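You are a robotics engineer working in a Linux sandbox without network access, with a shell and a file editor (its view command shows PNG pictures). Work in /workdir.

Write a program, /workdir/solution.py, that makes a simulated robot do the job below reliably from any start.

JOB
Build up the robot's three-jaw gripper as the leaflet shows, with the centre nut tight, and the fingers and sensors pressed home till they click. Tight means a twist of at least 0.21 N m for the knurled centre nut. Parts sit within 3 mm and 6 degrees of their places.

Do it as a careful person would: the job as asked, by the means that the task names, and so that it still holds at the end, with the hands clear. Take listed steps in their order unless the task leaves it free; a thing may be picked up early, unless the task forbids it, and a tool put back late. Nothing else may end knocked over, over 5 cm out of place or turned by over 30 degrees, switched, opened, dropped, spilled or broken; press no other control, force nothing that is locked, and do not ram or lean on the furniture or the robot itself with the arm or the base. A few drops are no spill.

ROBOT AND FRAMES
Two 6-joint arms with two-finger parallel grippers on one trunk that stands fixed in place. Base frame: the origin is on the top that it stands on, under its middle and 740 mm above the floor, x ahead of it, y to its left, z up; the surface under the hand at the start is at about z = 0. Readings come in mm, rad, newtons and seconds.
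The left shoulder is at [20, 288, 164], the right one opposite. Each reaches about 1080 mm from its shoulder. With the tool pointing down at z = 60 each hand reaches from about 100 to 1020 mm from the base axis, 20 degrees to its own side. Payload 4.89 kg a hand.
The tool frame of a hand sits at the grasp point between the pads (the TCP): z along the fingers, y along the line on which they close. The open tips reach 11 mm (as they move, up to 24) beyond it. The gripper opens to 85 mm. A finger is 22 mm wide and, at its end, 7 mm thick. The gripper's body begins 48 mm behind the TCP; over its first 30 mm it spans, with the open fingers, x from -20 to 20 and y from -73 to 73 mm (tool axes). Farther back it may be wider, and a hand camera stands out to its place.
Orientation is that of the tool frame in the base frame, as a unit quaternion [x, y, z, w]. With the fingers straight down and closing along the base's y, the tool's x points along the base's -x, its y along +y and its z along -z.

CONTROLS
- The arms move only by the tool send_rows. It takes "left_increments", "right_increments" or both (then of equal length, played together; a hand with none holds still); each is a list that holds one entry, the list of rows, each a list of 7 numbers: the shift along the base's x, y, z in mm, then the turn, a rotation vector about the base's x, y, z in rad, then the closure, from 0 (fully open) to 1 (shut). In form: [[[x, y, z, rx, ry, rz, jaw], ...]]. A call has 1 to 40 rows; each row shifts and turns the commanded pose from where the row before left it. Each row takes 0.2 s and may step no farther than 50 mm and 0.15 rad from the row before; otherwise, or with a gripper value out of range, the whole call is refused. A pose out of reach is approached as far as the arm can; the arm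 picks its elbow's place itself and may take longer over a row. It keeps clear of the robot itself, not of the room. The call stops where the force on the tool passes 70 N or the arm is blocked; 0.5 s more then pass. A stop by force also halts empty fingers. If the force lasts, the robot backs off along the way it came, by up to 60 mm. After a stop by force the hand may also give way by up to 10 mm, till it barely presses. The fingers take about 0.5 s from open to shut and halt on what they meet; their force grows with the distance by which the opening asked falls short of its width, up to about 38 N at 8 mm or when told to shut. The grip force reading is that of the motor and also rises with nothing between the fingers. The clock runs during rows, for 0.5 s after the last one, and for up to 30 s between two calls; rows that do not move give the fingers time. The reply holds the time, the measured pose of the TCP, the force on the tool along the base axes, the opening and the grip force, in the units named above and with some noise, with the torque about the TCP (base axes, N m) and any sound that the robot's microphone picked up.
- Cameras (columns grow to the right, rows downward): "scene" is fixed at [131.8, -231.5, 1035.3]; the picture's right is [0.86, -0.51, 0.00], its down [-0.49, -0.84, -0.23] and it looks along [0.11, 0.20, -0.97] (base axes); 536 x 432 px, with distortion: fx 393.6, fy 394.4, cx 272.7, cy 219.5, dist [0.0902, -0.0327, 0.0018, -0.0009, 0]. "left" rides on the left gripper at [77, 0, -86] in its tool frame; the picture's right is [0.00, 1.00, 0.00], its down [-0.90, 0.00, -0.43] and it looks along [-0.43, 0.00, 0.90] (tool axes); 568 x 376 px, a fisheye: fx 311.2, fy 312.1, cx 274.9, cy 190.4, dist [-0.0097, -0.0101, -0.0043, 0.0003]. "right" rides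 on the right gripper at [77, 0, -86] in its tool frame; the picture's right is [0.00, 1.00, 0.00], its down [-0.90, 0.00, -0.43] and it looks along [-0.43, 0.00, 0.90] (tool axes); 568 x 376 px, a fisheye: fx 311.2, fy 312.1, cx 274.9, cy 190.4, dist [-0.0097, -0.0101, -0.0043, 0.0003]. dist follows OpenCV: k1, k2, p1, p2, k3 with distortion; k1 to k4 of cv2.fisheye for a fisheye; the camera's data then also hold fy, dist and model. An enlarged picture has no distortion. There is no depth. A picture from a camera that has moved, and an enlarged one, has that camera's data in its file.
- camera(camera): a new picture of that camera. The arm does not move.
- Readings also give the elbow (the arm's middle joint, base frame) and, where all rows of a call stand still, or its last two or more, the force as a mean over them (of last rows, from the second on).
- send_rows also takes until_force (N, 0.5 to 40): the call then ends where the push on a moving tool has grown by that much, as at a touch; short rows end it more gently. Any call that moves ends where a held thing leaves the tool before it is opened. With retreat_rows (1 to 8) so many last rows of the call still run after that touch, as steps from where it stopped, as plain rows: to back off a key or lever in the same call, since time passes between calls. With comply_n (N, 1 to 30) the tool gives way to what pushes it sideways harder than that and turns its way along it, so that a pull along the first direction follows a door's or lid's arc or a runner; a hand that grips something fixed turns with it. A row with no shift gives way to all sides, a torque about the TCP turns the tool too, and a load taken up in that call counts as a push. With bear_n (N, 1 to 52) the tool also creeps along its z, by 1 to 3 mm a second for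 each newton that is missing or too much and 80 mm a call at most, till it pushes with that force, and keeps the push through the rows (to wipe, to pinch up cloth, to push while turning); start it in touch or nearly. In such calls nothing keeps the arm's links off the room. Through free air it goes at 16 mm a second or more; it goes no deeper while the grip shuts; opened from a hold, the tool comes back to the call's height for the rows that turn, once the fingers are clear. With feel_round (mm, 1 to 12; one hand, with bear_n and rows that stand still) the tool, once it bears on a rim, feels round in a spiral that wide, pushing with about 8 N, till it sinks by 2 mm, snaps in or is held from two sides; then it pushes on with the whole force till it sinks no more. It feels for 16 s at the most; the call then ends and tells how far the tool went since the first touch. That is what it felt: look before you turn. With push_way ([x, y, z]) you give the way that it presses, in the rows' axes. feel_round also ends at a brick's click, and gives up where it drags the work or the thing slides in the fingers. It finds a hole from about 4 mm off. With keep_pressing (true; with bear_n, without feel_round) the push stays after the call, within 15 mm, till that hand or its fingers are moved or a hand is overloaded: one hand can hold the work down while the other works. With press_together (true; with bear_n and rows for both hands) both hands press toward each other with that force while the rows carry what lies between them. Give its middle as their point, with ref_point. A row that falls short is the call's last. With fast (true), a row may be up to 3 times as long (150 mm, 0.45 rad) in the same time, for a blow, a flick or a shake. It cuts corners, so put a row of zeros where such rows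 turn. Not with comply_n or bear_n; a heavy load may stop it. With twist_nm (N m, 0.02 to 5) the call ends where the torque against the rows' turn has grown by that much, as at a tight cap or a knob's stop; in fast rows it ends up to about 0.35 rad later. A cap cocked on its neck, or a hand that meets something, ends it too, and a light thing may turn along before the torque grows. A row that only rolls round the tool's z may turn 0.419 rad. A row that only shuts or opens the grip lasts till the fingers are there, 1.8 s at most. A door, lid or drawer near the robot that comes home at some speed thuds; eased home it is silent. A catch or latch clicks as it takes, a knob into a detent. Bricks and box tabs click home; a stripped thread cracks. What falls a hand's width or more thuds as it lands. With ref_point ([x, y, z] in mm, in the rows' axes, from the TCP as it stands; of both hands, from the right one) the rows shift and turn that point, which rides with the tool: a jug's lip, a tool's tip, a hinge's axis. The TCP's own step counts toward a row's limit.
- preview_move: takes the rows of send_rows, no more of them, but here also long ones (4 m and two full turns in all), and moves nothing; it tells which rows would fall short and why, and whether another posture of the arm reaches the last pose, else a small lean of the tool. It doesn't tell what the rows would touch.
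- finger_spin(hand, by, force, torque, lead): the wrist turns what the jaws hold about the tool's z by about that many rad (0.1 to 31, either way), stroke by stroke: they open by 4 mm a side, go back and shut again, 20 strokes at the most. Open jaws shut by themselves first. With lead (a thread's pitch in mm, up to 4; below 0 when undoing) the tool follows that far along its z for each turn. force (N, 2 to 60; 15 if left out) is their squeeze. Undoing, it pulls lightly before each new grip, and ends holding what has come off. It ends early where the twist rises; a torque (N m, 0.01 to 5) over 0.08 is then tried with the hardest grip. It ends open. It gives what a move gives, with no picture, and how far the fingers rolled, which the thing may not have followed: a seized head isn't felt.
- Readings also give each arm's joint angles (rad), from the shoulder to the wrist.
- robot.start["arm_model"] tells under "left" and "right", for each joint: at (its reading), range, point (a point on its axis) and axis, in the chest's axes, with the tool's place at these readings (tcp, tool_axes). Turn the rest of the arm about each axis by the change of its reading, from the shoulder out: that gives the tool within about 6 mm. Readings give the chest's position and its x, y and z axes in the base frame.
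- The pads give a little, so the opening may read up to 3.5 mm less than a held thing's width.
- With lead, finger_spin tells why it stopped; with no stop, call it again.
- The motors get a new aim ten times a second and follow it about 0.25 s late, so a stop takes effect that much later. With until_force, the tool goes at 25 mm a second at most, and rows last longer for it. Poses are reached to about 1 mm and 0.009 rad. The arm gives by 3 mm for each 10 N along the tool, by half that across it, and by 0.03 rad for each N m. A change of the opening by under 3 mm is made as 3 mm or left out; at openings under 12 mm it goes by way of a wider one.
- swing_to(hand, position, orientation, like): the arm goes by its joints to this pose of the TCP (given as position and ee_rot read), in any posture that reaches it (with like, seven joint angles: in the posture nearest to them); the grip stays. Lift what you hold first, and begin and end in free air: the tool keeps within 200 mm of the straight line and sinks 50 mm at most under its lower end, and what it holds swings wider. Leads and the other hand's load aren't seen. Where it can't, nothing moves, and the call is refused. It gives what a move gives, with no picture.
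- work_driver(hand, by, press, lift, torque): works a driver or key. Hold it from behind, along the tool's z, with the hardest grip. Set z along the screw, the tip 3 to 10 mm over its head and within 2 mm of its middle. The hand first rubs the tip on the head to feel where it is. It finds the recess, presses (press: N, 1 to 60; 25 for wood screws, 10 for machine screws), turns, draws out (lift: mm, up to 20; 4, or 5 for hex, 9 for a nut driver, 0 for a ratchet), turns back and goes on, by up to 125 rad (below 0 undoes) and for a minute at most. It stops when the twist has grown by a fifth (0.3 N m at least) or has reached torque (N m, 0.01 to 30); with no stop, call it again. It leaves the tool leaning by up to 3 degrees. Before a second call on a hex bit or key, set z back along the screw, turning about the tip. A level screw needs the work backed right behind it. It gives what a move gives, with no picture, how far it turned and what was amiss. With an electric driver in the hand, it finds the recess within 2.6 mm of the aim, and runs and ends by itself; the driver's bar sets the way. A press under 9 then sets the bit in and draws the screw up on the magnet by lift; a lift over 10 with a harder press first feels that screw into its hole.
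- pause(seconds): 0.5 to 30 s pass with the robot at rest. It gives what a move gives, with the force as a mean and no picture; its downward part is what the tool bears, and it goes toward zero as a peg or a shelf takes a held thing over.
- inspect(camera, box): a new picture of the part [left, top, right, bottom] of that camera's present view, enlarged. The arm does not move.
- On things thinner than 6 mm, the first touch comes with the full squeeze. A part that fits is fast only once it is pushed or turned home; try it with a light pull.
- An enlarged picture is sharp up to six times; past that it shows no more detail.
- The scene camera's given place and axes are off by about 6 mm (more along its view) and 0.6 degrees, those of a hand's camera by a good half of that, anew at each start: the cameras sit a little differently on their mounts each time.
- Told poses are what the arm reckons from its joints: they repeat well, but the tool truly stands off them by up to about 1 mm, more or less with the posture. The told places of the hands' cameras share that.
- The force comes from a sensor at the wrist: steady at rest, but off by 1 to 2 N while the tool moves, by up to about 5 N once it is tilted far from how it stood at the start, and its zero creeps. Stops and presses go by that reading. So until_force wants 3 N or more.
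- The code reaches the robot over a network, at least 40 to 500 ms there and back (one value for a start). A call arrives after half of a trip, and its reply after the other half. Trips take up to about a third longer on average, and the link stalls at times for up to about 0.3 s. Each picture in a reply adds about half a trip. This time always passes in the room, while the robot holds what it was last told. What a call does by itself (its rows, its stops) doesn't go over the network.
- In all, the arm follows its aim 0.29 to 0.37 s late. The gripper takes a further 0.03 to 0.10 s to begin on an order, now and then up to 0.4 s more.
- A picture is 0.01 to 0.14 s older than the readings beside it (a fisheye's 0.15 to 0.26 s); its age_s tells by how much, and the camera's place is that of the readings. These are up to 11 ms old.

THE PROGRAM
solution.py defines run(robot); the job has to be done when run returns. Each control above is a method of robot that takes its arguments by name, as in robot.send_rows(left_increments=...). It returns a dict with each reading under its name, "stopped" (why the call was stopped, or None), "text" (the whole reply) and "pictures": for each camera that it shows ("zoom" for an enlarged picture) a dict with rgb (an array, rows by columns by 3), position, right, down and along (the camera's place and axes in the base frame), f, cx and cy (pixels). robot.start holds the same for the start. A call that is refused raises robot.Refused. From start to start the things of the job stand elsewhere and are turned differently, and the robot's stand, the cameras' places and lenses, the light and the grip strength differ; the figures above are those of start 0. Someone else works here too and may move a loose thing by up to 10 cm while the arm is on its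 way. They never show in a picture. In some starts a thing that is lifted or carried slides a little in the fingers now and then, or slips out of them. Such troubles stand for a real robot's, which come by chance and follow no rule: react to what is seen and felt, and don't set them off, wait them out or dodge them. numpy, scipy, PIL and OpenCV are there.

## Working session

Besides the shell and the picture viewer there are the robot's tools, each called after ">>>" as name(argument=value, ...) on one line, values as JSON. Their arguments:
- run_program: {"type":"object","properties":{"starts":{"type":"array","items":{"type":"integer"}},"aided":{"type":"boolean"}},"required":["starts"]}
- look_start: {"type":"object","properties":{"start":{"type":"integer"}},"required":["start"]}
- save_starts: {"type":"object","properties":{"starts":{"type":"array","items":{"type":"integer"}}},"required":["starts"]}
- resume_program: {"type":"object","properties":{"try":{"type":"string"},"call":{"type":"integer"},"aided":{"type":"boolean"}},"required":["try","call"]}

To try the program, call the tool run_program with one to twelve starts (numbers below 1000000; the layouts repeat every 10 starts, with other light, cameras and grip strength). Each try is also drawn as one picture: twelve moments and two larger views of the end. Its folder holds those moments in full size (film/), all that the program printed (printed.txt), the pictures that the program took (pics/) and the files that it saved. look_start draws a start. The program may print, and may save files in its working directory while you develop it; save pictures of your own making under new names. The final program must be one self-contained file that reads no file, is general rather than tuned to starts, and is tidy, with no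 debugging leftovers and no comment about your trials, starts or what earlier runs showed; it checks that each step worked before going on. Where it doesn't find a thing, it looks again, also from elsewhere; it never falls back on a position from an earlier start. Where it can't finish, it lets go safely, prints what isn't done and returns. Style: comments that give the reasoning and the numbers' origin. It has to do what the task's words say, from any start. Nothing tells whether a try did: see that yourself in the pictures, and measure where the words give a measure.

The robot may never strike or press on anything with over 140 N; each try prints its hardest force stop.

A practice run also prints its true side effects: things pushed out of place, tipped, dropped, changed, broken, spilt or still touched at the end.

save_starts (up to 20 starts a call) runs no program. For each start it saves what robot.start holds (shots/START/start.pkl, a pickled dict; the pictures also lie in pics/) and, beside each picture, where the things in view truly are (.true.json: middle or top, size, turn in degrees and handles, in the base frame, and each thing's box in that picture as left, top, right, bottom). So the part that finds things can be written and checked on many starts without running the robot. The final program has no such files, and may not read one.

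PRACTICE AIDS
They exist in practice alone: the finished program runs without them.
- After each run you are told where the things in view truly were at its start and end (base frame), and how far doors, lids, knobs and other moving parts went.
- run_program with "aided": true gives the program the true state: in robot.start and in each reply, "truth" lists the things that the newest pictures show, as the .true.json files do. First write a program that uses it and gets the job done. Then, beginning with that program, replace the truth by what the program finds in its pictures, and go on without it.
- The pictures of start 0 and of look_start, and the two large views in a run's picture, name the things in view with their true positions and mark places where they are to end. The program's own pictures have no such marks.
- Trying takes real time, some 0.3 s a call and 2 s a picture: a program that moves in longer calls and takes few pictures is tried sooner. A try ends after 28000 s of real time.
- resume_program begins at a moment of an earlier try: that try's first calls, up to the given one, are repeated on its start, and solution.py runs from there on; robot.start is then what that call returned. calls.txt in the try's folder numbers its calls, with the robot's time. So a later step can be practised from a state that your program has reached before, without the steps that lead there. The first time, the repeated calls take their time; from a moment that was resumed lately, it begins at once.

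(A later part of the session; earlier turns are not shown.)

```bash
cd /workdir; cat src/60_job.py
```

```text
# ---------------------------------------------------------------- ways to hold a part

SPARE = 11.0        # the fingers open this much wider than the part to go round it


def righted(part, hold):
    """How a part that was taken with this hold (a tool pose in its frame) is best put down:
    the direction in its frame that is then up, and the tilt at which it comes to rest."""
    lean = np.clip(np.arctan2(hold[2, 0], -hold[2, 2]), *rad(part.kind.leans))
    up = hold[:3, :3] @ (np.sin(lean), 0, -np.cos(lean))
    if up[2] > np.cos(rad(part.kind.rights)):
        return up, 0.0
    if abs(up[2]) < 0.15 and part.pose[2, 2] < -0.8:
        return unit(up * (1, 1, 0)), np.pi / 2
    return part.pose[2, :3], tilt_of(part.pose)


def way_out(kind, place):
    """The hand leaves a part upward. But a cover on its rim leans on the fingers, and sinks
    flat as they back away from under it."""
    if kind is COVER and tilt_of(place) > rad(50):
        return -2 * COVER.radius * unit(place[:3, 2] * (1, 1, 0))
    return 50 * UP


def fitting_holds(kind):
    """From above, with the pads on the faces by which the part can be put in its place."""
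    for side, width in enumerate(kind.widths):
        spins = around(kind.folds or 12) + np.pi + side * np.pi / 2
        for spin, lean, aside in product(spins, rad([0, -16, 16, -30, 30]), (kind.aside, 7)):
            # A leaning fingertip, 22 mm wide, hangs lower by one corner.
            tips = tool(polar(-aside, spin, kind.tips + 11 * abs(np.sin(lean))), spin, lean)
            yield 3 * side + 12 * lean ** 2 + 4 * (aside > kind.aside), tips @ frame(-UP * tip_reach(width)), width


def fallen_holds(part):
    """With the fingers closing level, across the part or else from end to end."""
    kind, up, lying = part.kind, part.pose[2, :3], tilt_of(part.pose) < rad(165)
    way = part.pose[:2, 2 if lying else 0]
    # The pads reach 6 or 3 mm past the waist, but stay 2 mm above the floor, or above the
    # edge of the plate or of a slot, against which the part may lie.
    height = kind.extent(up) + kind.extent(-up)
    reaches = [(6, 2.2)] + [(3, least) for least in (2.2, 7, 11.5, 14) if least < height - 3]
    for yaw, lean in product(around(4 if lying or kind.folds else 12), rad([*kind.leans, -18, 0, 20, 40])):
        turn = frame(turn=rotvec(inv(part.pose) @ tool(UP, np.arctan2(way[1], way[0]) + yaw, lean)))
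        across = turn[:3, 1]
        width = kind.extent(across) + kind.extent(-across)
        grip = UP * kind.waist + across * (kind.extent(across) - width / 2 - kind.waist * across[2])
        released, settled = righted(part, turn)
        cost = 6 + 2 * norm(released - UP) + 2.5 * settled + 3 * abs(across[2]) + abs(lean)
        for aside, (depth, least) in product((0, -4, 4, -8, 8), reaches):
            hold = frame(grip) @ turn @ frame((aside, 0, depth - tip_reach(width)))
            corner = (apply(hold, [(x, 0, tip_reach(width)) for x in (-11, 11)]) @ up).min() + kind.extent(-up)
            lift = max(0, least - corner)
            yield cost + 0.15 * abs(aside) + 0.5 * lift - 0.25 * depth, frame(up * lift) @ hold, width


def recess_holds():
    """The cover is wider than the hand opens. Upside down, it is pinched between its rim and
    its recess, into which a corner of one fingertip dips by 5 mm."""
    dip, lean = 5.0, rad(COVER.leans[1])
    behind_corner, before_corner = dip * np.tan(lean), dip / np.tan(lean)
    width = COVER.radius - np.sqrt(COVER_RECESS ** 2 - (behind_corner + before_corner) ** 2 / 4)
    for spin, side in product(around(24), (-1, 1)):
        corner = tool(((before_corner - behind_corner) / 2, side * (COVER.radius - width / 2), -dip), 0, lean)
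        yield 6, DOWN @ upright(yaw=spin) @ corner @ frame((11, 0, -tip_reach(width))), width


def holds(part):
    """Ways to take a part as it rests: (cost, tool pose in the part's frame, width). Those for
    fitting it cost least, then those that right it, then those that can only move it."""
    tilt = tilt_of(part.pose)
    if tilt < rad(50):
        yield from fitting_holds(part.kind)
    if tilt > rad(20) and part.kind is not COVER:
        yield from fallen_holds(part)
    if tilt > rad(130) and part.kind is COVER:
        yield from recess_holds()


# ---------------------------------------------------------------- the job

class Job:
    def __init__(self, robot):
        self.link = Link(robot)
        self.arms = [Arm(self.link, "left"), Arm(self.link, "right")]
        self.bench = Bench([arm.foot for arm in self.arms])
        self.arm = None         # the arm at work; the other one is parked
        self.load = None        # the part in its hand, as it rested before
        self.held = None        # that part's pose in the tool frame
        self.setbacks = 0       # in the present step
        self.dice = np.random.default_rng(0)

    # ---- getting about

    @staticmethod
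    def gate(arm):
        """A pose in free air between an arm's park and the bench."""
        return tool((380, arm.sign * 240, 550))

    def park(self, arm):
        """Folded high over the trunk, an arm leaves the other one the whole bench and overlooks it."""
        if arm.pose[2, 3] < 230:
            arm.move(at_height(arm.pose, 240))
        arm.aim_opening(85)
        arm.move(self.gate(arm), tool((40, arm.sign * 145, 700), lean=rad(-5)), pace=45)

    def use(self, arm):
        """Brings that arm to the bench and parks the other; with None, parks both."""
        if arm is self.arm:
            return
        if self.arm:
            self.park(self.arm)
        self.arm = arm
        if arm:
            if arm.body is not None:
                self.bench.body = arm.body
            above = tool((*self.bench.body[:2, 3], 300))
            arm.move(self.gate(arm), tool(above[:3, 3], arm.heading(above)), pace=45)

    def over(self, pose):
        """The pose at travelling height: the load 25 mm above the assembly or, away from that,
        above the tallest loose part. An empty hand keeps higher, where it sees more."""
        tops = [STUD_TOP] + [at[2, 3] + kind.extent(UP) for kind, at in self.bench.fitted]
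        top = np.interp(norm(pose[:2, 3] - self.bench.body[:2, 3]), (180, 300),
                        (BODY_TOP + max(tops), SENSOR.stands + SENSOR.extent(UP)))
        if not self.load:
            return at_height(pose, top + 90)
        hangs = pose[2, 3] - Part(self.load.kind, pose @ self.held).lowest
        return at_height(pose, top + 25 + max(30, norm(self.held[:3, 3]), hangs))

    def room(self, pose, opening, but=None):
        """How far the hand and the wrist's housings (60 mm round their axes) stay from all else."""
        hand, links = apply(pose, hand_points(round(opening))), self.arm.links(pose)
        return min(self.bench.gap(hand, but), self.bench.gap(links) - 60, links[:, 2].min() - 60)

    def route(self, goal):
        """A way up, across and down to the goal that the arm can go, or None."""
        start, end = self.over(self.arm.pose), self.over(goal)
        way, hub = (end - start)[:2, 3], self.bench.body[:2, 3]
        nearest = start[:2, 3] + way * np.clip((hub - start[:2, 3]) @ way / (way @ way + 1e-6), 0, 1)
        for stop in (nearest, hub):
            # The hand does its turning at the stop, where it is highest and farthest from the robot.
            route = [start, *(self.over(self.arm.shifted(pose, stop)) for pose in (start, end)), end, goal]
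            if self.arm.reaches(*route):
                return route
        return None

    def choose(self, options):
        """The way to the cheapest of these (cost, tool pose, opening) that the arm can get to, and its
        opening. After a setback chance has a say, so that what failed is not simply done again."""
        def cost(option):
            roll = self.arm.roll(option[1])
            return (option[0] + 2 * self.bench.crowding(option[1]) + 0.05 * abs(roll)
                    + 0.1 * abs(roll - self.arm.roll(self.arm.pose)) + 0.3 * self.setbacks * self.dice.random())

        failed = []
        for _, goal, opening in sorted(options, key=cost):
            if len(failed) < 30 and all(norm(rotvec(goal @ inv(pose))) > 0.1 or norm((goal - pose)[:3, 3]) > 6
                                        for pose in failed):
                self.arm.aim_opening(opening)
                route = self.route(goal)
                if route:
                    return route, opening
                failed.append(goal)
        return None, None

    def carry(self, *poses):
        """Moves with a load, at 100 mm a second: what slips out then doesn't fly far."""
        self.arm.move(*poses, pace=20)
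        self.feel_load()

    # ---- finding things

    def overviews(self):
        """A picture of each half of the bench from the parked hands."""
        self.use(None)
        return [arm.look([(x, arm.sign * y, 0) for x in (0, 560) for y in (-80, 500)], 0) for arm in self.arms]

    def sweep(self):
        """Pictures from nearer and from other sides, which have their glare and their blind spots elsewhere."""
        for arm in sorted(self.arms, key=lambda arm: arm is not self.arm):
            self.use(arm)
            for x, y in ((390, 90), (390, 320), (190, 260), (190, 120)):
                spot = np.array([x, -arm.sign * y, 0])
                route = at_height(arm.pose, 330), tool(spot + 330 * UP, arm.heading(tool(spot)))
                if arm.reaches(*route):
                    arm.move(*route)
                    yield arm.look(spot, 230)

    def calibrate(self, arm):
        """Looks at the body from four sides, and fits its pose and the camera's true seat together."""
        self.use(arm)
        middle = apply(self.bench.body, (0, 0, -8))
        guesses = [self.bench.body @ upright(UP * z, rad(yaw + flip))
                   for z in range(-15, 16, 3) for yaw in range(-4, 5, 2) for flip in (0, 180)]
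        views, poses = [], []
        for roll, lean, distance in ((-125, 0, 200), (-40, -22, 210), (45, 22, 240), (125, 0, 200)):
            turn = tool((0, 0, 0), arm.heading(tool(middle)) + rad(roll), rad(lean))
            camera = turn @ arm.camera
            arm.move(frame(middle - camera[:3, 2] * (distance + 10 * self.setbacks) - camera[:3, 3]) @ turn)
            view = arm.look(middle, 75)
            pose, share = locate(view, BODY, guesses, 25, (5, 5, 8, 0.02, 0.02, 0.05), reaches=FAR)
            log('  cal', ps(pose), round(share, 2))  #DEV
            if share > SURE + 0.1:
                views.append(view)
                poses.append(pose)
        if len(views) < 3:
            raise Setback("the gripper's body was not recognised")
        rough = upright((*np.mean([pose[:2, 3] for pose in poses], axis=0), BODY_TOP), yaw_of(poses[0]))

        def posed(x, i):
            # The camera's seat, the body's pose, and a little for each posture's own error.
            camera = views[i].pose
            return (camera @ inv(frame(x[:3], x[3:6])) @ inv(camera)
                    @ frame(x[10 + 3 * i:13 + 3 * i]) @ rough @ upright(x[6:9], x[9]))

        x, share = fit(views, BODY, posed, [4] * 3 + [0.008] * 3 + [5, 5, 0.4, 0.05] + [0.25] * 3 * len(views),
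                       start=poses)
        if share < SURE + 0.1:
            raise Setback("the pictures of the body do not agree")
        arm.mount = arm.mount @ frame(x[:3], x[3:6])
        arm.body = self.bench.body = rough @ upright(x[6:9], x[9])
        log(arm.side, 'mount', ps(arm.mount), 'body', ps(arm.body), round(share, 2))  #DEV

    def prepare(self):
        self.use(None)
        for arm in self.arms:
            self.park(arm)
        views = self.overviews()
        self.bench.find_fixtures(views)
        for arm in self.arms:
            self.calibrate(arm)
        self.bench.survey([View(view.picture, arm.mount, view.hand) for view, arm in zip(views, self.arms)])

    def turn_to(self, spot, eyes=()):
        """Brings the camera to where nothing hides the spot, and to see it from another side
        (by 45 degrees, if it can) than from those eyes. Returns whether the arm could."""
        rise, options = self.over(tool(spot))[2, 3] - spot[2], []
        probes = np.array([spot + polar(9, a, 3) for a in around(6)])
        for yaw, lean in product(around(12), rad([0, -16])):
            pose = tool(spot, yaw, lean) @ frame((0, 0, -rise / np.cos(lean)))
            eye = (pose @ self.arm.camera)[:3, 3]
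            alike = sum(max(0, 0.8 - norm(unit(eye - spot) - unit(other - spot))) for other in eyes)
            unseen = hidden(self.bench.assembly(), probes, eye, 0).mean()
            if self.room(pose, 60) > 5:
                options.append((abs(lean) + 5 * unseen + 6 * alike, pose, 60))
        route, _ = self.choose(options)
        if route:
            self.arm.move(*route)
        return bool(route)

    def study(self, part):
        """Measures from two sides a part that doesn't plainly stand on its foot."""
        views = [self.arm.look(part.patch, part.kind.radius + 35)]
        self.turn_to(part.patch, [views[0].eye])
        views.append(self.arm.look(part.patch, part.kind.radius + 35))
        return study_dump(self, part, views)  #DEV
        return self.bench.identify(views, part)

    def examine(self, spot, kind):
        """Looks at what is around a spot. Returns the part of this kind there, if there is one."""
        seen = self.bench.sight(self.arm.look(spot, 95), spot, 65, kind)
        for part in sorted(seen, key=lambda part: (part.share < SURE, norm(part.heart - spot))):
            # One view doesn't tell on which of two floors a part stands, nor surely on which end.
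            doubtful = (part.share < SURE + (0.1 if part.kind is JAW else 0.17)
                        or len(self.bench.floors(part.patch)) > 1 or (self.setbacks and part.kind in (RING, NUT)))
            if part.kind in self.bench.alike(kind) and doubtful:
                part = self.study(part)
            if part.kind is kind and part.share > SURE:
                return part
        return None

    def leads(self, kind):
        """Spots at which to look for a part: after a setback on top of the assembly, where it
        would be in the way; then where one was last seen, or shows in new pictures of the bench."""
        bench = self.bench
        if self.setbacks:
            yield np.r_[bench.body[:2, 3], bench.deck + 8]
        for pictures in (None, self.overviews, self.sweep):
            if pictures:
                bench.survey(pictures())
            likely = [part for part in bench.loose if part.kind in (bench.alike(kind) if pictures else [kind])]
            likely.sort(key=lambda part: (part.kind is not kind, bench.off_plate(part.heart) < 0,
                                          bench.off_plate(part.heart)))
            yield from [np.r_[part.heart[:2], 15] for part in likely]

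    def fetch(self, kind):
        """Takes a part of this kind from wherever it is."""
        for spot in self.leads(kind):
< truncated lines 293-371 >
...2), arm.opening)  #DEV
            # More freedom alone finds up to 0.1 more of the edges, a real slide or swing 0.2 or more.
            if new_share > share + 0.13:
                pose, share = refine([view], shape, new, sigma, axes=pads, reaches=NEAR[2:])[0], new_share
        overlay('hand', view, (shape, pose, []))  #DEV
        if share < SURE:
            return
        # The picture gives the distance along the line of sight to only about 4 mm. So on that line
        # the part is put at the height where it rests or, if lifted, straight below where it was.
        shift = (pose @ inv(known) @ pads - pads)[:3, 3]
        shift -= pads[:3, 1] * (shift @ pads[:3, 1])
        sight, sigma = unit(pads[:3, 3] - view.eye), (0.3, 0.3, 1.2) if lifted else (1, 1, 0.3)
        miss, slope = shift / sigma, sight / sigma
        along = -miss @ slope / (slope @ slope + 1 / 4 ** 2)
        self.held = inv(arm.pose) @ frame(along * sight) @ pose
        log('  slide' if lifted else '  ref', (pads[:3, :3].T @ (shift + along * sight)).round(1), 'swing', np.degrees(pads[:3, :3].T @ rotvec(pose @ inv(known))).round(1), round(share, 2)); held_truth(self, known)  #DEV

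    def let_go(self, way=(0, 0, 50)):
        """Opens just wide enough and draws the hand away."""
        self.arm.open_to(self.arm.opening + 7)
        self.load = None
        self.arm.move(frame(way) @ self.arm.pose, pace=12)

    def free_places(self, up):
        """Poses on open spots of the bench for the load, with that side of it up, the roomiest first."""
        now, kind = self.arm.pose @ self.held, self.load.kind
        level = Rotation.align_vectors([UP], [now[:3, :3] @ up])[0] * Rotation.from_matrix(now[:3, :3])
        spots = [np.array([x, y, kind.extent(-up)]) for x in range(160, 401, 40) for y in range(-280, 281, 40)
                 if 350 < norm((x, y) - self.arm.foot) < 680]
        spots.sort(key=lambda spot: 0.1 * norm(spot - now[:3, 3]) - min(self.bench.gap(spot[None]), kind.radius + 75))
        return [upright(spot, yaw) @ frame(turn=level.as_rotvec()) for spot in spots[:3] for yaw in around(12)]

    def set_down(self):
        """Puts the load down, as nearly upright as its hold allows. A sensor can't stand on the
        bench: it goes back into its block, or lies as it lay."""
        arm, part, kind = self.arm, self.load, self.load.kind
        up = part.pose[2, :3] if kind is SENSOR else righted(part, inv(self.held))[0]
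        homing = kind is SENSOR and up[2] > 0.9
        options = []
        for place in [part.pose @ upright(yaw=yaw) for yaw in around(12)] if homing else self.free_places(up):
            # A part that is left lying needs room beyond its head for the hand that rights it.
            after = tool(place[:3, 3] + 25 * UP, np.arctan2(-place[1, 2], -place[0, 2]), rad(kind.leans[0]))
            cost = 2 * self.bench.crowding(after) - min(self.room(after, 45), 10) / 5 if up[2] < 0.2 else 0
            pose = place @ inv(self.held)
            room = min(self.room(frame(way) @ pose, arm.opening + 7) for way in (3 * UP, way_out(kind, place)))
            if room > (0 if homing else 5):
                options.append((cost, pose, 0))
        route, _ = self.choose(options)
        if not route:
            raise Setback(f"there is no room to put the {kind.name} down")
        place = route[-1] @ self.held
        self.carry(*route[:-1], raised(route[-1], 40))
        self.see_load(self.look_at_load())
        arm.move(raised(place, 25) @ inv(self.held), pace=12)
        arm.lower(29, 2, 4)
        if homing and self.height(place) > 6:
            arm.press(8, feel_round=3)
        log('  set down', ps(arm.pose @ self.held), 'tilt', round(np.degrees(np.arccos(min(1, up[2])))), 'height', round(self.height(place), 1))  #DEV
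        self.bench.loose.append(Part(kind, arm.pose @ self.held))
        self.let_go(way_out(kind, place))

    # ---- fitting parts

    def held_well(self, goal):
        """Whether the hand has room at this pose. The nut, to be spun, has to be on the tool's axis too."""
        if self.load.kind is NUT and (tilt_of(goal @ DOWN) > rad(3) or norm(self.held[:2, 3]) > 2.5):
            return False
        return self.room(raised(goal, 4), self.arm.opening + 7) > -1

    def seat_options(self, seat):
        """Tool poses that bring the load to its seat with room for the hand."""
        kind, options = self.load.kind, []
        place = self.bench.body @ seat
        # A part that was taken up at a slant is stood on the bench first, if it can stand.
        if righted(self.load, inv(self.held))[1] or (tilt_of(self.held @ DOWN) > rad(20) and kind is not SENSOR):
            return options
        if not kind.folds:
            # A round part's own turn is of no account: start with the camera outboard of the seat.
            place = place @ upright(yaw=np.pi - yaw_of(inv(self.held) @ DOWN))
        for spin in around(kind.folds or 24):
            pose = place @ upright(yaw=spin) @ inv(self.held)
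            room = self.room(raised(pose, 3), self.arm.opening + 7)
            # From outboard nothing on the body stands between the camera and a seat off the middle.
            inboard = 1 + np.cos(yaw_of(pose @ DOWN) - yaw_of(self.bench.body @ seat))
            if self.held_well(pose):
                options.append((inboard * (norm(seat[:2, 3]) > 1) - min(room, 2), pose, 0))
        return options

    def see_seat(self, view, seat):
        """Where the seat is, measured in the same picture as the load."""
        bench, load = self.bench, [(self.load.kind.shape, self.arm.pose @ self.held)]
        body, share = refine([view], BODY, bench.body, (0.4, 0.4, 0.2, 0.001, 0.001, 0.002),
                             bench.things()[1:] + load, reaches=NEAR[1:])
        log('  body', ps(inv(bench.body) @ body), round(share, 2))  #DEV
        items = [(BODY, body, bench.things()[1:] + load)]  #DEV
        place = (body if share > SURE else bench.body) @ seat
        if self.load.kind is FINGER:
            # A jaw has over 1 mm of play along its slot, so the finger is aimed at the pin itself.
            at = min((at for kind, at in bench.fitted if kind is JAW), key=lambda at: norm((at - seat)[:2, 3]))
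            jaw, share = locate(view, JAW.shape, [bench.body @ at], 2.5, (1, 1, 0.2, 0.002, 0.002, 0.02),
                                bench.things(but=at) + load)
            log('  jaw', ps(inv(bench.body @ at) @ jaw), round(share, 2))  #DEV
            items.append((JAW.shape, jaw, bench.things(but=at) + load))  #DEV
            if share > SURE - 0.1:
                place[:2, 3] = jaw[:2, 3]
        overlay('seat', view, *items)  #DEV
        return place

    def height(self, place):
        """How far the load's underside is above its place."""
        self.feel_load()
        return (self.arm.pose @ self.held)[2, 3] - place[2, 3]

    def insert(self, seat):
        """From above the seat: measures, lowers the load in and feels whether it is down."""
        arm, kind = self.arm, self.load.kind
        view = self.look_at_load(apply(self.bench.body @ seat, UP * kind.enter))
        self.see_load(view)
        place = self.see_seat(view, seat)
        goal = place @ inv(self.held)
        if not self.held_well(goal):
            raise Setback(f"the {kind.name} has turned in the fingers")
        arm.move(raised(goal, kind.enter + 12), pace=10)
        if not arm.lower(9, 3, 5):
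            arm.line_up(raised(goal, kind.enter + 3))
            arm.lower(kind.enter + 7, 2, 5)
        log('  touch', ps(inv(place) @ arm.pose @ self.held), 'call', DBG['calls'])  #DEV
        if self.height(place) > kind.proud:
            arm.press(10, feel_round=2.5)
            arm.ease()
            log('  felt', ps(inv(place) @ arm.pose @ self.held))  #DEV
        # It may have slid a little since the picture; what counts is that it is well past the rim.
        return self.height(place) < min(kind.proud + 3.5, kind.enter - 0.5)

    def bring(self, kind, seat):
        """Fetches a part and puts it into its seat. The hand still holds it."""
        self.fetch(kind)
        route, _ = self.choose(self.seat_options(seat))
        if not route:
            raise Setback(f"the {kind.name} has to be put down for a better hold")
        seat = inv(self.bench.body) @ route[-1] @ self.held
        self.link.heard = ""
        for route in (route[:-1], [], []):
            self.carry(*route, raised(self.bench.body @ seat, kind.enter + 22) @ inv(self.held))
            if self.insert(seat):
                return
        raise Setback(f"the {kind.name} does not go in")

    def reach_down(self, point, opening):
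        """Brings the empty hand's fingertips straight down to a point on the assembly, or to a touch."""
        poses = [tool(point + UP * tip_reach(opening), yaw) for yaw in around(12)]
        route, _ = self.choose([(-min(self.room(pose, opening), 3), pose, opening) for pose in poses])
        if not route:
            raise Setback("the hand can't get to the assembly")
        self.arm.move(*route[:-1], raised(route[-1], 25))
        self.arm.lower(25, 3, 5)

    def press_home(self, kind, place):
        """Presses till it clicks. Push fits take 24 N at most; where the pads slip on the part
        before that, the shut fingertips press on its top."""
        arm = self.arm
        if self.load:
            for force in (20, 24, 28):
                if not self.link.clicked():
                    arm.press(force)
            arm.ease()
            self.let_go()
        if not self.link.clicked():
            self.reach_down(apply(place, UP * kind.extent(UP)), 0)
            arm.press(32)
            arm.ease()
            arm.move(raised(arm.pose, 40), pace=12)
        if not self.link.clicked():
            raise Setback(f"the {kind.name} has not clicked")

    def tighten(self, place):
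        """Runs the nut down the M8 stud (1.25 mm pitch), then proves its twist with a stroke of its own."""
        arm, width = self.arm, NUT.widths[0]
        # The hand sinks by about 4 mm in a call; put back to this height, it stays above the jaws' pins.
        tips = apply(place, UP * (NUT.tips + 3))
        if not self.load:
            self.reach_down(tips + 4 * UP, width + SPARE)
        self.load = None        # it stays on the stud from here on
        for _ in range(6):
            reply = self.link.call("finger_spin", hand=arm.side, by=31, force=20, torque=1.3 * TIGHT, lead=1.25)
            arm.aim_opening(width + SPARE)
            roll = np.clip(arm.roll(arm.pose), -2, 2)
            arm.move(tool(tips + UP * tip_reach(width), arm.heading(arm.pose) + roll))
            truth(self.link, 'knurled')  #DEV
            if "stopped" in reply["text"]:
                arm.open_to(0)
                gripped = abs(arm.opening - width) < 3.5
                stop = gripped and arm.send([[0, 0, 0, 0, 0, -0.02, 1]] * 30, twist_nm=1.2 * TIGHT)["stopped"]
                arm.open_to(width + SPARE)
                if not gripped:
                    break
                if stop and "torque" in stop:
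                    arm.move(raised(arm.pose, 50), pace=12)
                    return
        raise Setback("the centre nut does not come tight")

    def seated(self, kind, seat, leeway):
        """Looks, from up to three sides, whether such a part sits within leeway mm and 5 degrees of
        that place. The camera looks at a slant, so a part that sits too high shows off to one side."""
        place, eyes = self.bench.body @ seat, []
        # The body is modelled without its slots; set 1.5 mm lower, it lets the tops of what is in them show.
        others = [(BODY, raised(self.bench.body, -1.5))] + self.bench.assembly()[1:]
        for _ in range(3):
            if eyes or norm((self.arm.pose - place)[:2, 3]) > 15:
                self.turn_to(apply(place, kind.heart), eyes)
            view = self.arm.look(apply(place, kind.skin), 14)
            pose, share = locate(view, kind.shape, [place], 3, (1, 1, 0.1, 0.01, 0.01, 0.03), others)
            log('  seated', ps(inv(place) @ pose), round(share, 2))  #DEV
            overlay('seated', view, (kind.shape, pose, others))  #DEV
            error = inv(place) @ pose
            if share > SURE and norm(error[:3, 3]) < leeway and norm(rotvec(error)) < rad(5):
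                return True
            eyes.append(view.eye)
        return False

    def fit_part(self, kind, seat):
        # After a setback the part may be there already: the nut anywhere along its thread.
        if not (self.setbacks and self.arm and self.seated(kind, raised(seat, 3.5 * (kind is NUT)), 3)):
            self.bring(kind, seat)
        if kind is NUT:
            self.tighten(self.bench.body @ seat)
        elif kind.clicks:
            self.press_home(kind, self.bench.body @ seat)
        elif self.load:
            self.let_go()
        # The job allows 3 mm. Jaws and fingers have 1.4 mm of play, the parts on the stud next to none.
        if not self.seated(kind, seat, 2.5 if norm(seat[:2, 3]) > 1 else 1.7):
            raise Setback(f"the {kind.name} does not show in its place")
        truth(self.link, kind.name)  #DEV
        self.bench.fitted.append((kind, seat))

    # ---- setbacks

    def recover(self):
        """Gets the hand empty and up in free air."""
        if self.load:
            self.arm.send(self.arm.rest(2))
            if self.arm.opening > 2:
                self.set_down()
            else:
                # Where it fell, and what it hit, is not known: the bench has to be looked over anew.
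                self.load, arm = None, self.arm
                self.bench.survey(self.overviews())
                self.use(arm)
        if self.arm:
            self.arm.move(self.over(self.arm.pose))

    def attempt(self, step, *arguments):
        """Tries a step till it works, or three searches have failed. Righting a fallen part
        alone can take four rounds."""
        searches = 0
        for self.setbacks in range(12):
            try:
                if self.setbacks or self.load:
                    self.recover()
                step(*arguments)
                return True
            except Setback as setback:
                print(f"Setback: {setback}")
                log('SETBACK', setback, 'call', DBG['calls']); setback_dump(self, arguments)  #DEV
                searches += isinstance(setback, NotFound)
                if searches == 3:
                    break
        return False


def run(robot):
    job = Job(robot)
    if job.attempt(job.prepare):
        for kind, seat in STEPS:
            snapshot(job)  #DEV
            if not job.attempt(job.fit_part, kind, seat):
                break
    if not job.attempt(job.use, None):
        print("Not done: the hand could not be brought clear.")
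    left = [kind.name for kind, _ in STEPS[len(job.bench.fitted):]]
    print("Not done: " + ", ".join(left) if left else "The gripper is built up.")
```

```bash
cd /workdir; sed -n 288,375p src/60_job.py
```

```text
            yield from [np.r_[part.heart[:2], 15] for part in likely]

    def fetch(self, kind):
        """Takes a part of this kind from wherever it is."""
        for spot in self.leads(kind):
            part = None
            # An arm is cramped within about 330 mm of its own foot.
            for arm in sorted(self.arms, key=lambda arm: (norm(spot[:2] - arm.foot) < 330, arm is not self.arm,
                                                          -norm(spot[:2] - arm.foot))):
                self.use(arm)
                if self.turn_to(spot):
                    part = self.examine(spot, kind)
                    if not part:
                        break
                    if self.take(part):
                        return
            # If it is hemmed in, its nearest neighbour is moved away.
            for other in sorted(self.bench.loose, key=lambda other: norm(other.heart - part.heart)) if part else ():
                if (other is not part and other.share > SURE and other.kind not in (BLOCK, SENSOR)
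                        and norm(other.heart - part.heart) < other.kind.radius + 45 and self.take(other)):
                    raise Setback(f"a {other.kind.name} is in the way of the {kind.name}")
        raise NotFound(f"no {kind.name} was found within reach")

    # ---- taking and leaving parts

    def take(self, part):
        """Picks a part up. Returns whether the arm could get at it."""
        arm, kind, options = self.arm, part.kind, []
        for cost, hold, width in holds(part):
            room = self.room(part.pose @ hold, width + SPARE, but=part)
            if room > 0.5:
                options.append((cost - min(room, 10) / 5, part.pose @ hold, width + SPARE))
        route, opening = self.choose(options)
        if not route:
            return False
        hold, width = inv(part.pose) @ route[-1], opening - SPARE
        arm.move(*route[:-1], raised(route[-1], 50))
        # It may have been moved meanwhile, so it is measured once more just before it is gripped.
        view = arm.look(apply(part.pose, kind.skin), 10)
        others = self.bench.things(but=part)
        part.pose, share = locate(view, kind.shape, [part.pose], 5, (3, 3, 0.1, 0.002, 0.002, 0.05), others,
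                                  reaches=LOOSE)
        log(kind.name, arm.side, 'table', ps(part.pose), round(share, 2), 'hold', ps(hold @ DOWN), 'lean', round(np.degrees(np.arcsin(route[-1][2, 0]))), 'w', round(width, 1))  #DEV
        overlay('table', view, (kind.shape, part.pose, others))  #DEV
        if share < SURE:
            raise Setback(f"the {kind.name} is no longer where it was")
        goal = part.pose @ hold
        arm.move(raised(goal, 32), pace=15)
        arm.line_up(goal)
        arm.lower(arm.pose[2, 3] - goal[2, 3], 5, 8)
        if arm.pose[2, 3] > goal[2, 3] + 3:
            raise Setback(f"the fingers met something above the {kind.name}")
        arm.open_to(0)
        log('  gripped', arm.opening, arm.reading('gripper_force'), arm.reading('contact_force'), ps(inv(goal) @ arm.pose))  #DEV
        if abs(arm.opening - width + 1) > 3.5:
            arm.open_to(max(width, arm.opening) + SPARE)
            raise Setback(f"the {kind.name} was not caught properly")
        self.bench.loose.remove(part)
        self.load, self.held = part, inv(arm.pose) @ part.pose
        self.see_load(self.look_at_load(), lifted=False)
        arm.move(raised(arm.pose, 25), pace=8)
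        return True

    def feel_load(self):
        if self.arm.opening < 2:
            raise Setback(f"the {self.load.kind.name} has slipped out")

    def look_at_load(self, *also):
        return self.arm.look(np.vstack([apply(self.arm.pose @ self.held, self.load.kind.skin), *also]), 14)

    def see_load(self, view, lifted=True):
        """Measures how the part sits in the fingers, where, once lifted, it may have slid down or swung."""
        self.feel_load()
        arm, shape = self.arm, self.load.kind.shape
        pads = arm.pose @ frame((0, 0, tip_reach(arm.opening) - 5))
        known = arm.pose @ self.held
        pose, share = known, 0.0
        cases = [((0,), (0,), 2.5), (range(-6, 19, 3), (0,), 2.5), (range(-6, 19, 4), range(-48, 49, 6), 8)]
        for slides, swings, span in cases if lifted else cases[:1]:
            guesses = [raised(pads @ frame(turn=(0, rad(swing), 0)) @ inv(pads) @ known, -slide)
                       for slide, swing in product(slides, swings)]
            sigma = (2, 1.5, 2, 0.012, 0.1 if len(swings) > 1 else 0.006, 0.01)
            new, new_share = locate(view, shape, guesses, span, sigma, axes=pads, keep=8, reaches=LOOSE)
            log('  in hand', ps(inv(known) @ new), round(new_share, 2), arm.opening)  #DEV
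            # More freedom alone finds up to 0.1 more of the edges, a real slide or swing 0.2 or more.
            if new_share > share + 0.13:
                pose, share = refine([view], shape, new, sigma, axes=pads, reaches=NEAR[2:])[0], new_share
        overlay('hand', view, (shape, pose, []))  #DEV
```

```bash
cd /workdir; cat src/50_bench.py; cat dev/hooks.py; cat dev/t_foot.py dev/t_stats.py
```

```text
# ---------------------------------------------------------------- what is on the bench

class Bench:
    """Where everything is, as last seen."""

    def __init__(self, feet):
        self.feet = feet
        self.body = None        # its pose, as the arm at work reckons it
        self.fitted = []        # (kind, pose on the body)
        self.loose = []
        # The robot's trunk, the feet of its arms, and the back of the bench with other people's things.
        self.furniture = (Shape(1.0).block((-120, -55, 0), (90, 55, 200), rims=False)
                          .block((580, -700, 0), (800, 700, 300), rims=False))
        for foot in feet:
            self.furniture.turned([(77, 0), (77, 240)], foot, rims=False)

    def assembly(self, but=None):
        return [(BODY, self.body)] + [(kind.shape, self.body @ at) for kind, at in self.fitted if at is not but]

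    def things(self, but=None):
        """Shapes and poses of the assembly and the loose parts."""
        return self.assembly(but) + [part.solid for part in self.loose if part is not but]

    def missing(self, kinds):
        """Those of the kinds of which a part has yet to be fitted."""
        return [kind for kind in kinds if any(kind is step[0] for step in STEPS[len(self.fitted):])]

    def alike(self, kind):
        """The kinds that a patch of this one's colour may be: bare and blackened steel can look the same."""
        steel = [JAW, NUT, FINGER]
        return self.missing(steel) if kind in self.missing(steel) else [kind]

    @property
    def deck(self):
        """The height of the assembly's top face: the cover's or, till that is on, the body's."""
        return BODY_TOP + (0 if self.missing([COVER]) else COVER_DISC)

    def floors(self, spot):
        """The heights of the level faces on which a part at that spot may rest, the lowest first."""
        if spot[2] > BODY_TOP - SLOT_DEPTH:
            return [self.deck]
        on_cover = any(part.kind is COVER and 20 < norm((part.heart - spot)[:2]) < 50 for part in self.loose)
        likely = {0.0: self.off_plate(spot) > -8, COVER_DISC: on_cover, PLATE_TOP: self.off_plate(spot) < 8}
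        return [z for z in likely if likely[z]]

    def gap(self, points, but=None):
        near = [(shape, at) for shape, at in self.things(but) if norm(points - at[:3, 3], axis=1).min() < 160]
        return min(shape.gap(apply(inv(at), points)) for shape, at in near + [(self.furniture, np.eye(4))])

    def crowding(self, pose):
        """How near the camera and the wrist come to the robot itself: 0 if they are far."""
        bulk = apply(pose, [(77, 0, -86), np.multiply(WRIST, 0.7)])[:, :2]
        return sum((1 - norm(bulk - post, axis=1) / 220).clip(0).sum() for post in (*self.feet, (0, 0)))

    def open_at(self, point):
        """Whether a point is on the part of the bench that lies open before the robot."""
        return (0 < point[0] < 560 and abs(point[1]) < 490
                and self.furniture.gap(np.array([[point[0], point[1], 1.0]])) > 8)

    def off_plate(self, points):
        return (np.abs(apply(inv(self.body), points)[..., :2]) - PLATE).max(-1)

    def find_fixtures(self, views):
        """Finds the body roughly, by its blue plate, and fences off the leaflet's stand behind it."""
        masks = [colour_masks(view) for view in views]
        plates = []
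        for (view, mask), colour in product(zip(views, masks), ("blue", "bluish")):
            # The body and its label cut the plate into pieces; closing the mask joins them.
            blue = cv2.morphologyEx(mask[colour].astype(np.uint8), cv2.MORPH_CLOSE, np.ones((51, 51), np.uint8))
            for _, rim in patches(view, blue, (4000, 25000), PLATE_TOP):
                middle, sides, angle = cv2.minAreaRect(rim)
                if self.open_at(middle) and min(norm(middle - foot) for foot in self.feet) > 200:
                    # The body's x lies along the plate's short side, one way or the other.
                    yaw = rad(angle + 90 * (sides[0] > sides[1]))
                    plates.append((norm(np.sort(sides) - (122, 148)), (*middle, BODY_TOP), yaw))
        if not plates:
            raise Setback("the gripper's body was not found")
        self.body = upright(*min(plates)[1:])
        rims = np.vstack([np.zeros((0, 2))] + [rim for view, mask in zip(views, masks)
                                               for _, rim in patches(view, mask["grey"], (9000, np.inf), 0)])
        for y in range(-420, 421, 40):
            front = rims[(abs(rims[:, 1] - y) < 30) & (rims[:, 0] > self.body[0, 3] + 130), 0].min(initial=580)
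            if front < 580:
                # The leaflet leans back at about 50 degrees; these steps lie over it.
                for back, top in ((-6, 60), (35, 150), (100, 300)):
                    self.furniture.block((front + back, y - 20, 0), (800, y + 20, top), rims=False)

    def open_masks(self, view, on_deck):
        """The colour masks, left only where the view shows the assembly's top face, or else bench and plate."""
        masks, fixed = colour_masks(view), self.assembly() + [(self.furniture, np.eye(4)), view.hand]
        if on_deck:
            clear = view.clear_of(fixed, self.deck) & view.region(
                self.deck, lambda points: norm(points[:, :2] - self.body[:2, 3], axis=1) < 45)
        else:
            # The plate itself is bluish, and black on its sides.
            sides = masks["black"] & view.region(PLATE_TOP, lambda points: self.off_plate(points) > -2)
            clear = view.clear_of(fixed, 0) | (view.clear_of(fixed, PLATE_TOP) & ~masks["bluish"] & ~sides)
        return {colour: mask & clear for colour, mask in masks.items()}

    def is_bolt(self, rim):
        """Whether a patch is no more than one of the bolt heads, 10 mm across, in the plate's corners."""
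        local = apply(inv(self.body), np.c_[rim, np.zeros(len(rim))])[:, :2]
        return norm(np.abs(local) - BOLT, axis=1).max() < 10

    def recognise(self, view, rough, seen):
        """The standing part whose edges show at a rough one, if there is one that hasn't been seen yet."""
        spot = view.on_plane(view.project(rough.heart), UP * (self.floors(rough.heart)[0] + 8))
        part = find_standing(view, self.alike(rough.kind), view.project(rough.heart), self.floors(rough.heart),
                             self.assembly() + [other.solid for other in seen if other.share])
        part.patch = spot
        in_body = BODY.gap(apply(inv(self.body) @ part.pose, part.kind.skin)) < -3
        known = any(other.kind is part.kind and norm(other.heart - part.heart) < 10 for other in seen)
        return part if part.share > SURE and not in_body and not known else None

    def sight(self, view, middle=UP, radius=np.inf, wanted=None):
        """Renews what is known within radius of a point. If a kind is wanted, shapes are fitted
        too; if the point is on the assembly's top face, that kind is looked for there."""
        seen, on_deck = [], middle[2] > BODY_TOP
        masks, level = self.open_masks(view, on_deck), self.deck + 8 if on_deck else PLATE_TOP

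        def blot_out(part):
            rest = view.clear_of([part.solid], 0)
            # The cover is orange all over: what is grey on it is another part.
            for colour in ["orange"] if part.kind is COVER else ["grey", "black", part.kind.colour]:
                masks[colour] = masks[colour] & rest

        # Colours can fail in glare, so what stood here before is first looked for by its edges.
        for old in sorted(self.loose, key=lambda old: old.kind is not BLOCK) if wanted and not on_deck else ():
            part = norm(old.heart[:2] - middle[:2]) < radius + old.kind.radius and self.recognise(view, old, seen)
            if part and part.share > SURE + 0.08:
                seen.append(part)
                blot_out(part)
        groups = [[BLOCK]] + [self.missing(kinds) for kinds in ([SENSOR], [COVER], [RING], [JAW], [NUT, FINGER])]
        # A second round finds a part whose patch ran together with that of one found in the first.
        for kinds in [[wanted]] if on_deck else [kinds for kinds in groups if kinds for _ in range(2 if wanted else 1)]:
            for pixel, rim in patches(view, masks[kinds[0].colour], kinds[0].areas, level):
                spot = np.r_[rim.mean(0), level]
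                if (norm(spot[:2] - middle[:2]) > radius + 15 or not self.open_at(spot) or self.is_bolt(rim)
                        or any(part.kind in self.alike(kinds[0]) and norm(part.patch - spot) < 18 for part in seen)):
                    continue
                # Going by its patch alone: the nut is 28 mm across, a finger 15.
                kind = kinds[0] if min(cv2.minAreaRect(rim)[1]) > 22 else kinds[-1]
                along = cv2.fitLine(rim, cv2.DIST_L2, 0, 0.01, 0.01)[:2, 0]
                rough = Part(kind, behind(view, pixel, kind, upright(yaw=np.arctan2(along[1], along[0])),
                                          self.floors(spot)[0] + kind.stands), patch=spot)
                seen.append(wanted and self.recognise(view, rough, seen) or rough)
                blot_out(seen[-1])
        log('  sight', [(p.kind.name.split()[-1], p.heart.round().tolist(), round(float(p.share), 2)) for p in seen])  #DEV
        overlay('sight', view, *[(p.kind.shape, p.pose, []) for p in seen])  #DEV
        self.loose = seen + [old for old in self.loose if (on_deck or norm(old.heart[:2] - middle[:2]) > radius)
                             and not self.among(old, seen)]
        return seen

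    def identify(self, views, rough):
        """The part, standing or fallen, that two views show at a rough one, whose place it takes if it is sure."""
        self.loose.remove(rough)
        kinds, floors = self.alike(rough.kind), self.floors(rough.patch)
        others = self.assembly() + [other.solid for other in self.loose if other.share]
        found = [find_standing(view, kinds, view.project(rough.heart), floors, others) for view in views]
        for part in found:
            part.pose, part.share = refine(views, part.kind.shape, part.pose, (3, 3, 2, 0.002, 0.002, 0.1), others)
        # Of two fits that are about as good, the standing one is the likelier.
        standing = max(found, key=lambda part: part.share)
        # Two views give the height to about 2 mm, and nothing lies deeper than its floor or a slot in it.
        deepest = min(floors[0], BODY_TOP - SLOT_DEPTH) - 2.5
        found = [part for kind in kinds for part in find_fallen(views, kind, rough.patch, floors[0], others)
                 if part.share > standing.share + 0.06 and part.lowest > deepest]
        best = max(found, key=lambda part: part.share, default=standing)
        log('  study', best.kind.name, ps(best.pose), 'centre', apply(best.pose, UP * best.kind.extent(UP) / 2).round(1), 'tilt', round(np.degrees(tilt_of(best.pose))), round(best.share, 2), 'standing', round(standing.share, 2), 'call', DBG['calls'])  #DEV
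        if best.share > SURE:
            for floor in floors:
                if abs(best.lowest - floor) < 2.5:
                    best.pose = raised(best.pose, floor - best.lowest)
            self.loose.append(best)
        return best

    def among(self, part, others):
        return any(other.kind in self.alike(part.kind) and norm(other.heart - part.heart) < 10 + part.kind.radius
                   for other in others)

    def survey(self, views):
        """Renews all that is known. Where views overlap, the nearer one counts."""
        seen = [(norm(part.heart - view.eye), part) for view in views for part in self.sight(view)]
        self.loose = []
        for _, part in sorted(seen, key=lambda entry: entry[0]):
            if not self.among(part, self.loose):
                self.loose.append(part)

# ======== dev hooks
import pickle, time, re
np.set_printoptions(precision=2, suppress=True, linewidth=200)
DBG={'n':0,'calls':0,'truth':None,'t0':time.time(),'prev':0}
def log(*a):
    with open('log.txt','a') as f: print(*a,file=f)
_call=Link.call
def _dbg_call(self,control,**a):
    DBG['calls']+=1
    r=_call(self,control,**a)
    if r.get('truth'): DBG['truth']=r['truth']
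    if control=='preview_move' and 'fall short' in r['text']:
        m=re.search(r'\(row \d+: ([^;]*)',r['text']); log('      preview:',m.group(1) if m else r['text'][:200])
    if control=='inspect': DBG['pic']=(r['pictures']['zoom'],a)
    if 'left_position' in r and control not in ('preview_move','inspect','camera'):
        extra=[l for l in r['text'].split('\n') if not l.startswith(('t:','left_','right_','chest','left joints','right joints','head pan'))]
        txt=' | '.join(extra)[:520]
        if extra and not (len(extra)==1 and 'as much as was asked' in txt): log('   #%d t=%.0f %s: %s'%(DBG['calls'],r['t'],control,txt))
    return r
Link.call=_dbg_call
def truth(link,name,scene=False):
    if 'truth' not in link.robot.start: return
    if scene or name=='knurled': link.call('camera',camera='scene' if scene else DBG['job'].arm.side)
    log('  truth',[(t['centre'],t['foot_top_z'],t['yaw'],t['tilt']) for t in DBG['truth'] if name in t['name']])
def held_truth(job,known):
    if 'truth' not in job.link.robot.start: return
    k=job.load.kind; T=job.arm.pose; c=(0,0,k.skin[:,2].max()/2); est=apply(T@job.held,c)
    ts=[t for t in DBG['truth'] if k.name in t['name']]
    if not ts: return
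    t=min(ts,key=lambda t:norm(t['centre']-est))
    log('  TRUE-known',(T[:3,:3].T@(t['centre']-apply(known,c))).round(1),'TRUE-est',(T[:3,:3].T@(t['centre']-est)).round(1),'tilt',t['tilt'])
def snapshot(job,tag=None):
    DBG['job']=job
    if not tag: log('=== step',len(job.bench.fitted),'call',DBG['calls'],'t=%.0f real=%.0f'%(job.link.now['t'],time.time()-DBG['t0']))
    b=job.bench
    pickle.dump(dict(call=DBG['calls'],arm=job.arm and job.arm.side,arms={a.side:(a.mount,a.body,a.closure,a.camera) for a in job.arms},body=b.body,cones=b.furniture.cones,boxes=b.furniture.boxes,
        fitted=[(k.name,p) for k,p in b.fitted],load=job.load and (job.load.kind.name,job.load.pose,job.held),loose=[(p.kind.name,p.pose,p.share) for p in b.loose]),open('snap%02d.pkl'%(DBG['calls']+1000 if tag else len(b.fitted)),'wb'))
def setback_dump(job,arguments):
    k=arguments[0].name if arguments and arguments[0] else None
    if k: truth(job.link,k,True); snapshot(job,'back')
def study_dump(job,part,views):
    ts=[t for t in DBG['truth'] or [] if norm(np.subtract(t['centre'],part.patch))<40] if 'truth' in job.link.robot.start else []
    ts.sort(key=lambda t:norm(np.subtract(t['centre'],part.patch)))
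    b=job.bench
    pickle.dump(dict(pics=[v.picture for v in views],mount=job.arm.mount,hands=[v.hand[1] for v in views],part=(part.kind.name,part.pose,part.patch),truth=ts,body=b.body,
        fitted=[(k.name,p) for k,p in b.fitted],loose=[(p.kind.name,p.pose,p.share) for p in b.loose if p is not part]),open('study%04d.pkl'%DBG['calls'],'wb'))
    best=b.identify(views,part)
    log('  TRUE',[(t['name'].split()[-1],t['centre'],t['tilt']) for t in ts[:1]])
    for i,v in enumerate(views): overlay('study%d'%i,v,(best.kind.shape,best.pose,b.assembly()))
    return best
def overlay(name,view,*items):
    im=np.ascontiguousarray(view.rgb[:,:,::-1])
    for shape,pose,others in items:
        pts,px,n=view.outline(shape,pose,others)
        if len(px)==0: continue
        w=max(.2*view.scale(pose[:3,3]),1.9)
        d,s=view.nearest_edges(px,n,w)
        for p,ok in zip(px,(abs(d)<.6*w)&(s>.5)):
            cv2.circle(im,(int(round(p[0]*16)),int(round(p[1]*16))),14,(0,255,0) if ok else (0,0,255),-1,cv2.LINE_AA,4)
    cv2.putText(im,'%d %s'%(DBG['calls'],name),(4,22),0,.8,(0,255,255),2)
    cv2.imwrite('o%04d_%s.jpg'%(DBG['calls'],name.replace(' ','_')),im)
def ps(T): return '%s r%s'%(T[:3,3].round(1),np.degrees(rotvec(T)).round(1))
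from t_sight import *
class R:
    class Refused(Exception): pass
def job_at(run,step,side=None):
    b,d=bench_at(run,step); b.furniture.boxes=d.get('boxes',b.furniture.boxes)
    r=R(); r.start={'arm_model':{s:{'point':[[60,y,0]]} for s,y in (('left',420),('right',-420))},'pictures':{s:dict(json.load(open(f'/workdir/runs/{run}/pics/000_{s}.json')),rgb=np.zeros((376,568,3),np.uint8)) for s in ('left','right')}}
    for s in ('left','right'): r.start[s+'_position']=[300,0,300]; r.start[s+'_ee_rot']=[0,1,0,0]; r.start[s+'_opening']=15
    j=Job(r); j.bench=b; j.arm=[a for a in j.arms if a.side==(side or d['arm'])][0]
    return j,d
if __name__=='__main__':
    j,d=job_at('026_start53',1265)
    part=Part(FINGER,d['load'][1]); T=part.pose@inv(d['load'][2])
    g=lambda T,o: j.bench.furniture.gap(apply(T,hand_points(o)))
    print('used',ps(T@DOWN),g(T,26),g(T,0),j.bench.crowding(T),np.degrees(j.arm.roll(T)))
    rows=[]
    for cost,hold,w in holds(part):
        P=part.pose@hold; room=j.room(P,w+SPARE)
        if room>.5: rows.append((round(cost-min(room,10)/5+2*j.bench.crowding(P),2),round(np.degrees(yaw_of(P@DOWN))),round(np.degrees(np.arcsin(P[2,0]))),round(cost,1),round(room,1),round(g(P,26),1),round(np.degrees(j.arm.roll(P)))))
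    for r in sorted(rows)[:22]: print(*r)
import re,glob,sys,numpy as np,subprocess
num=r'-?\d+\.?\d*'
f=lambda s:[float(x) for x in re.findall(num,s)]
allr=[];alls=[]
for run in sorted(sum((glob.glob('/workdir/runs/%s_*'%p) for p in sys.argv[1:]),[])):
    t=subprocess.run(['/workdir/dev/lg.sh',run],capture_output=True,text=True).stdout
    st=re.split(r'=== step ',t)[1:]; out=[]
    for k in (1,2,3):
        if len(st)<=k+1: continue
        L=st[k].strip().split('\n'); s=f([l for l in L if l.startswith(' seated')][-1]); sl=[l for l in L if l.startswith(' slide')]; tr=[l for l in L if l.startswith(' truth')]
        r=''
        if tr:
            by=f(re.search(r'body (\[.*?\])',t)[1])[1]; by=round(by/50)*50; a=np.radians([0,120,-120][k-1]); P=np.array([f(x) for x in re.findall(r'\((\[.*?\])',tr[-1])])[:,:2]-(260,by)
            r=(P@(np.cos(a),np.sin(a)))[np.argmin(np.linalg.norm(P-30.7*np.array([np.cos(a),np.sin(a)]),axis=1))]-30.7; allr.append((s[0],r)); r='/%.1f'%r
        alls.append(s[0]); out.append('%.1f%s(%s)'%(s[0],r,'%.1f'%f(sl[-1])[2] if sl else ''))
    c=[(l.split()[0][0],f(l)[2]) for l in st[4].split('\n') if l.startswith((' touch',' felt'))] if len(st)>4 else []
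    print(run[-2:],*out,' '.join('%s%.0f'%x for x in c))
print(np.mean(alls),np.std(alls)); 
if allr: a=np.array(allr); print(a.mean(0),a.std(0),np.std(a[:,0]-a[:,1]))
```

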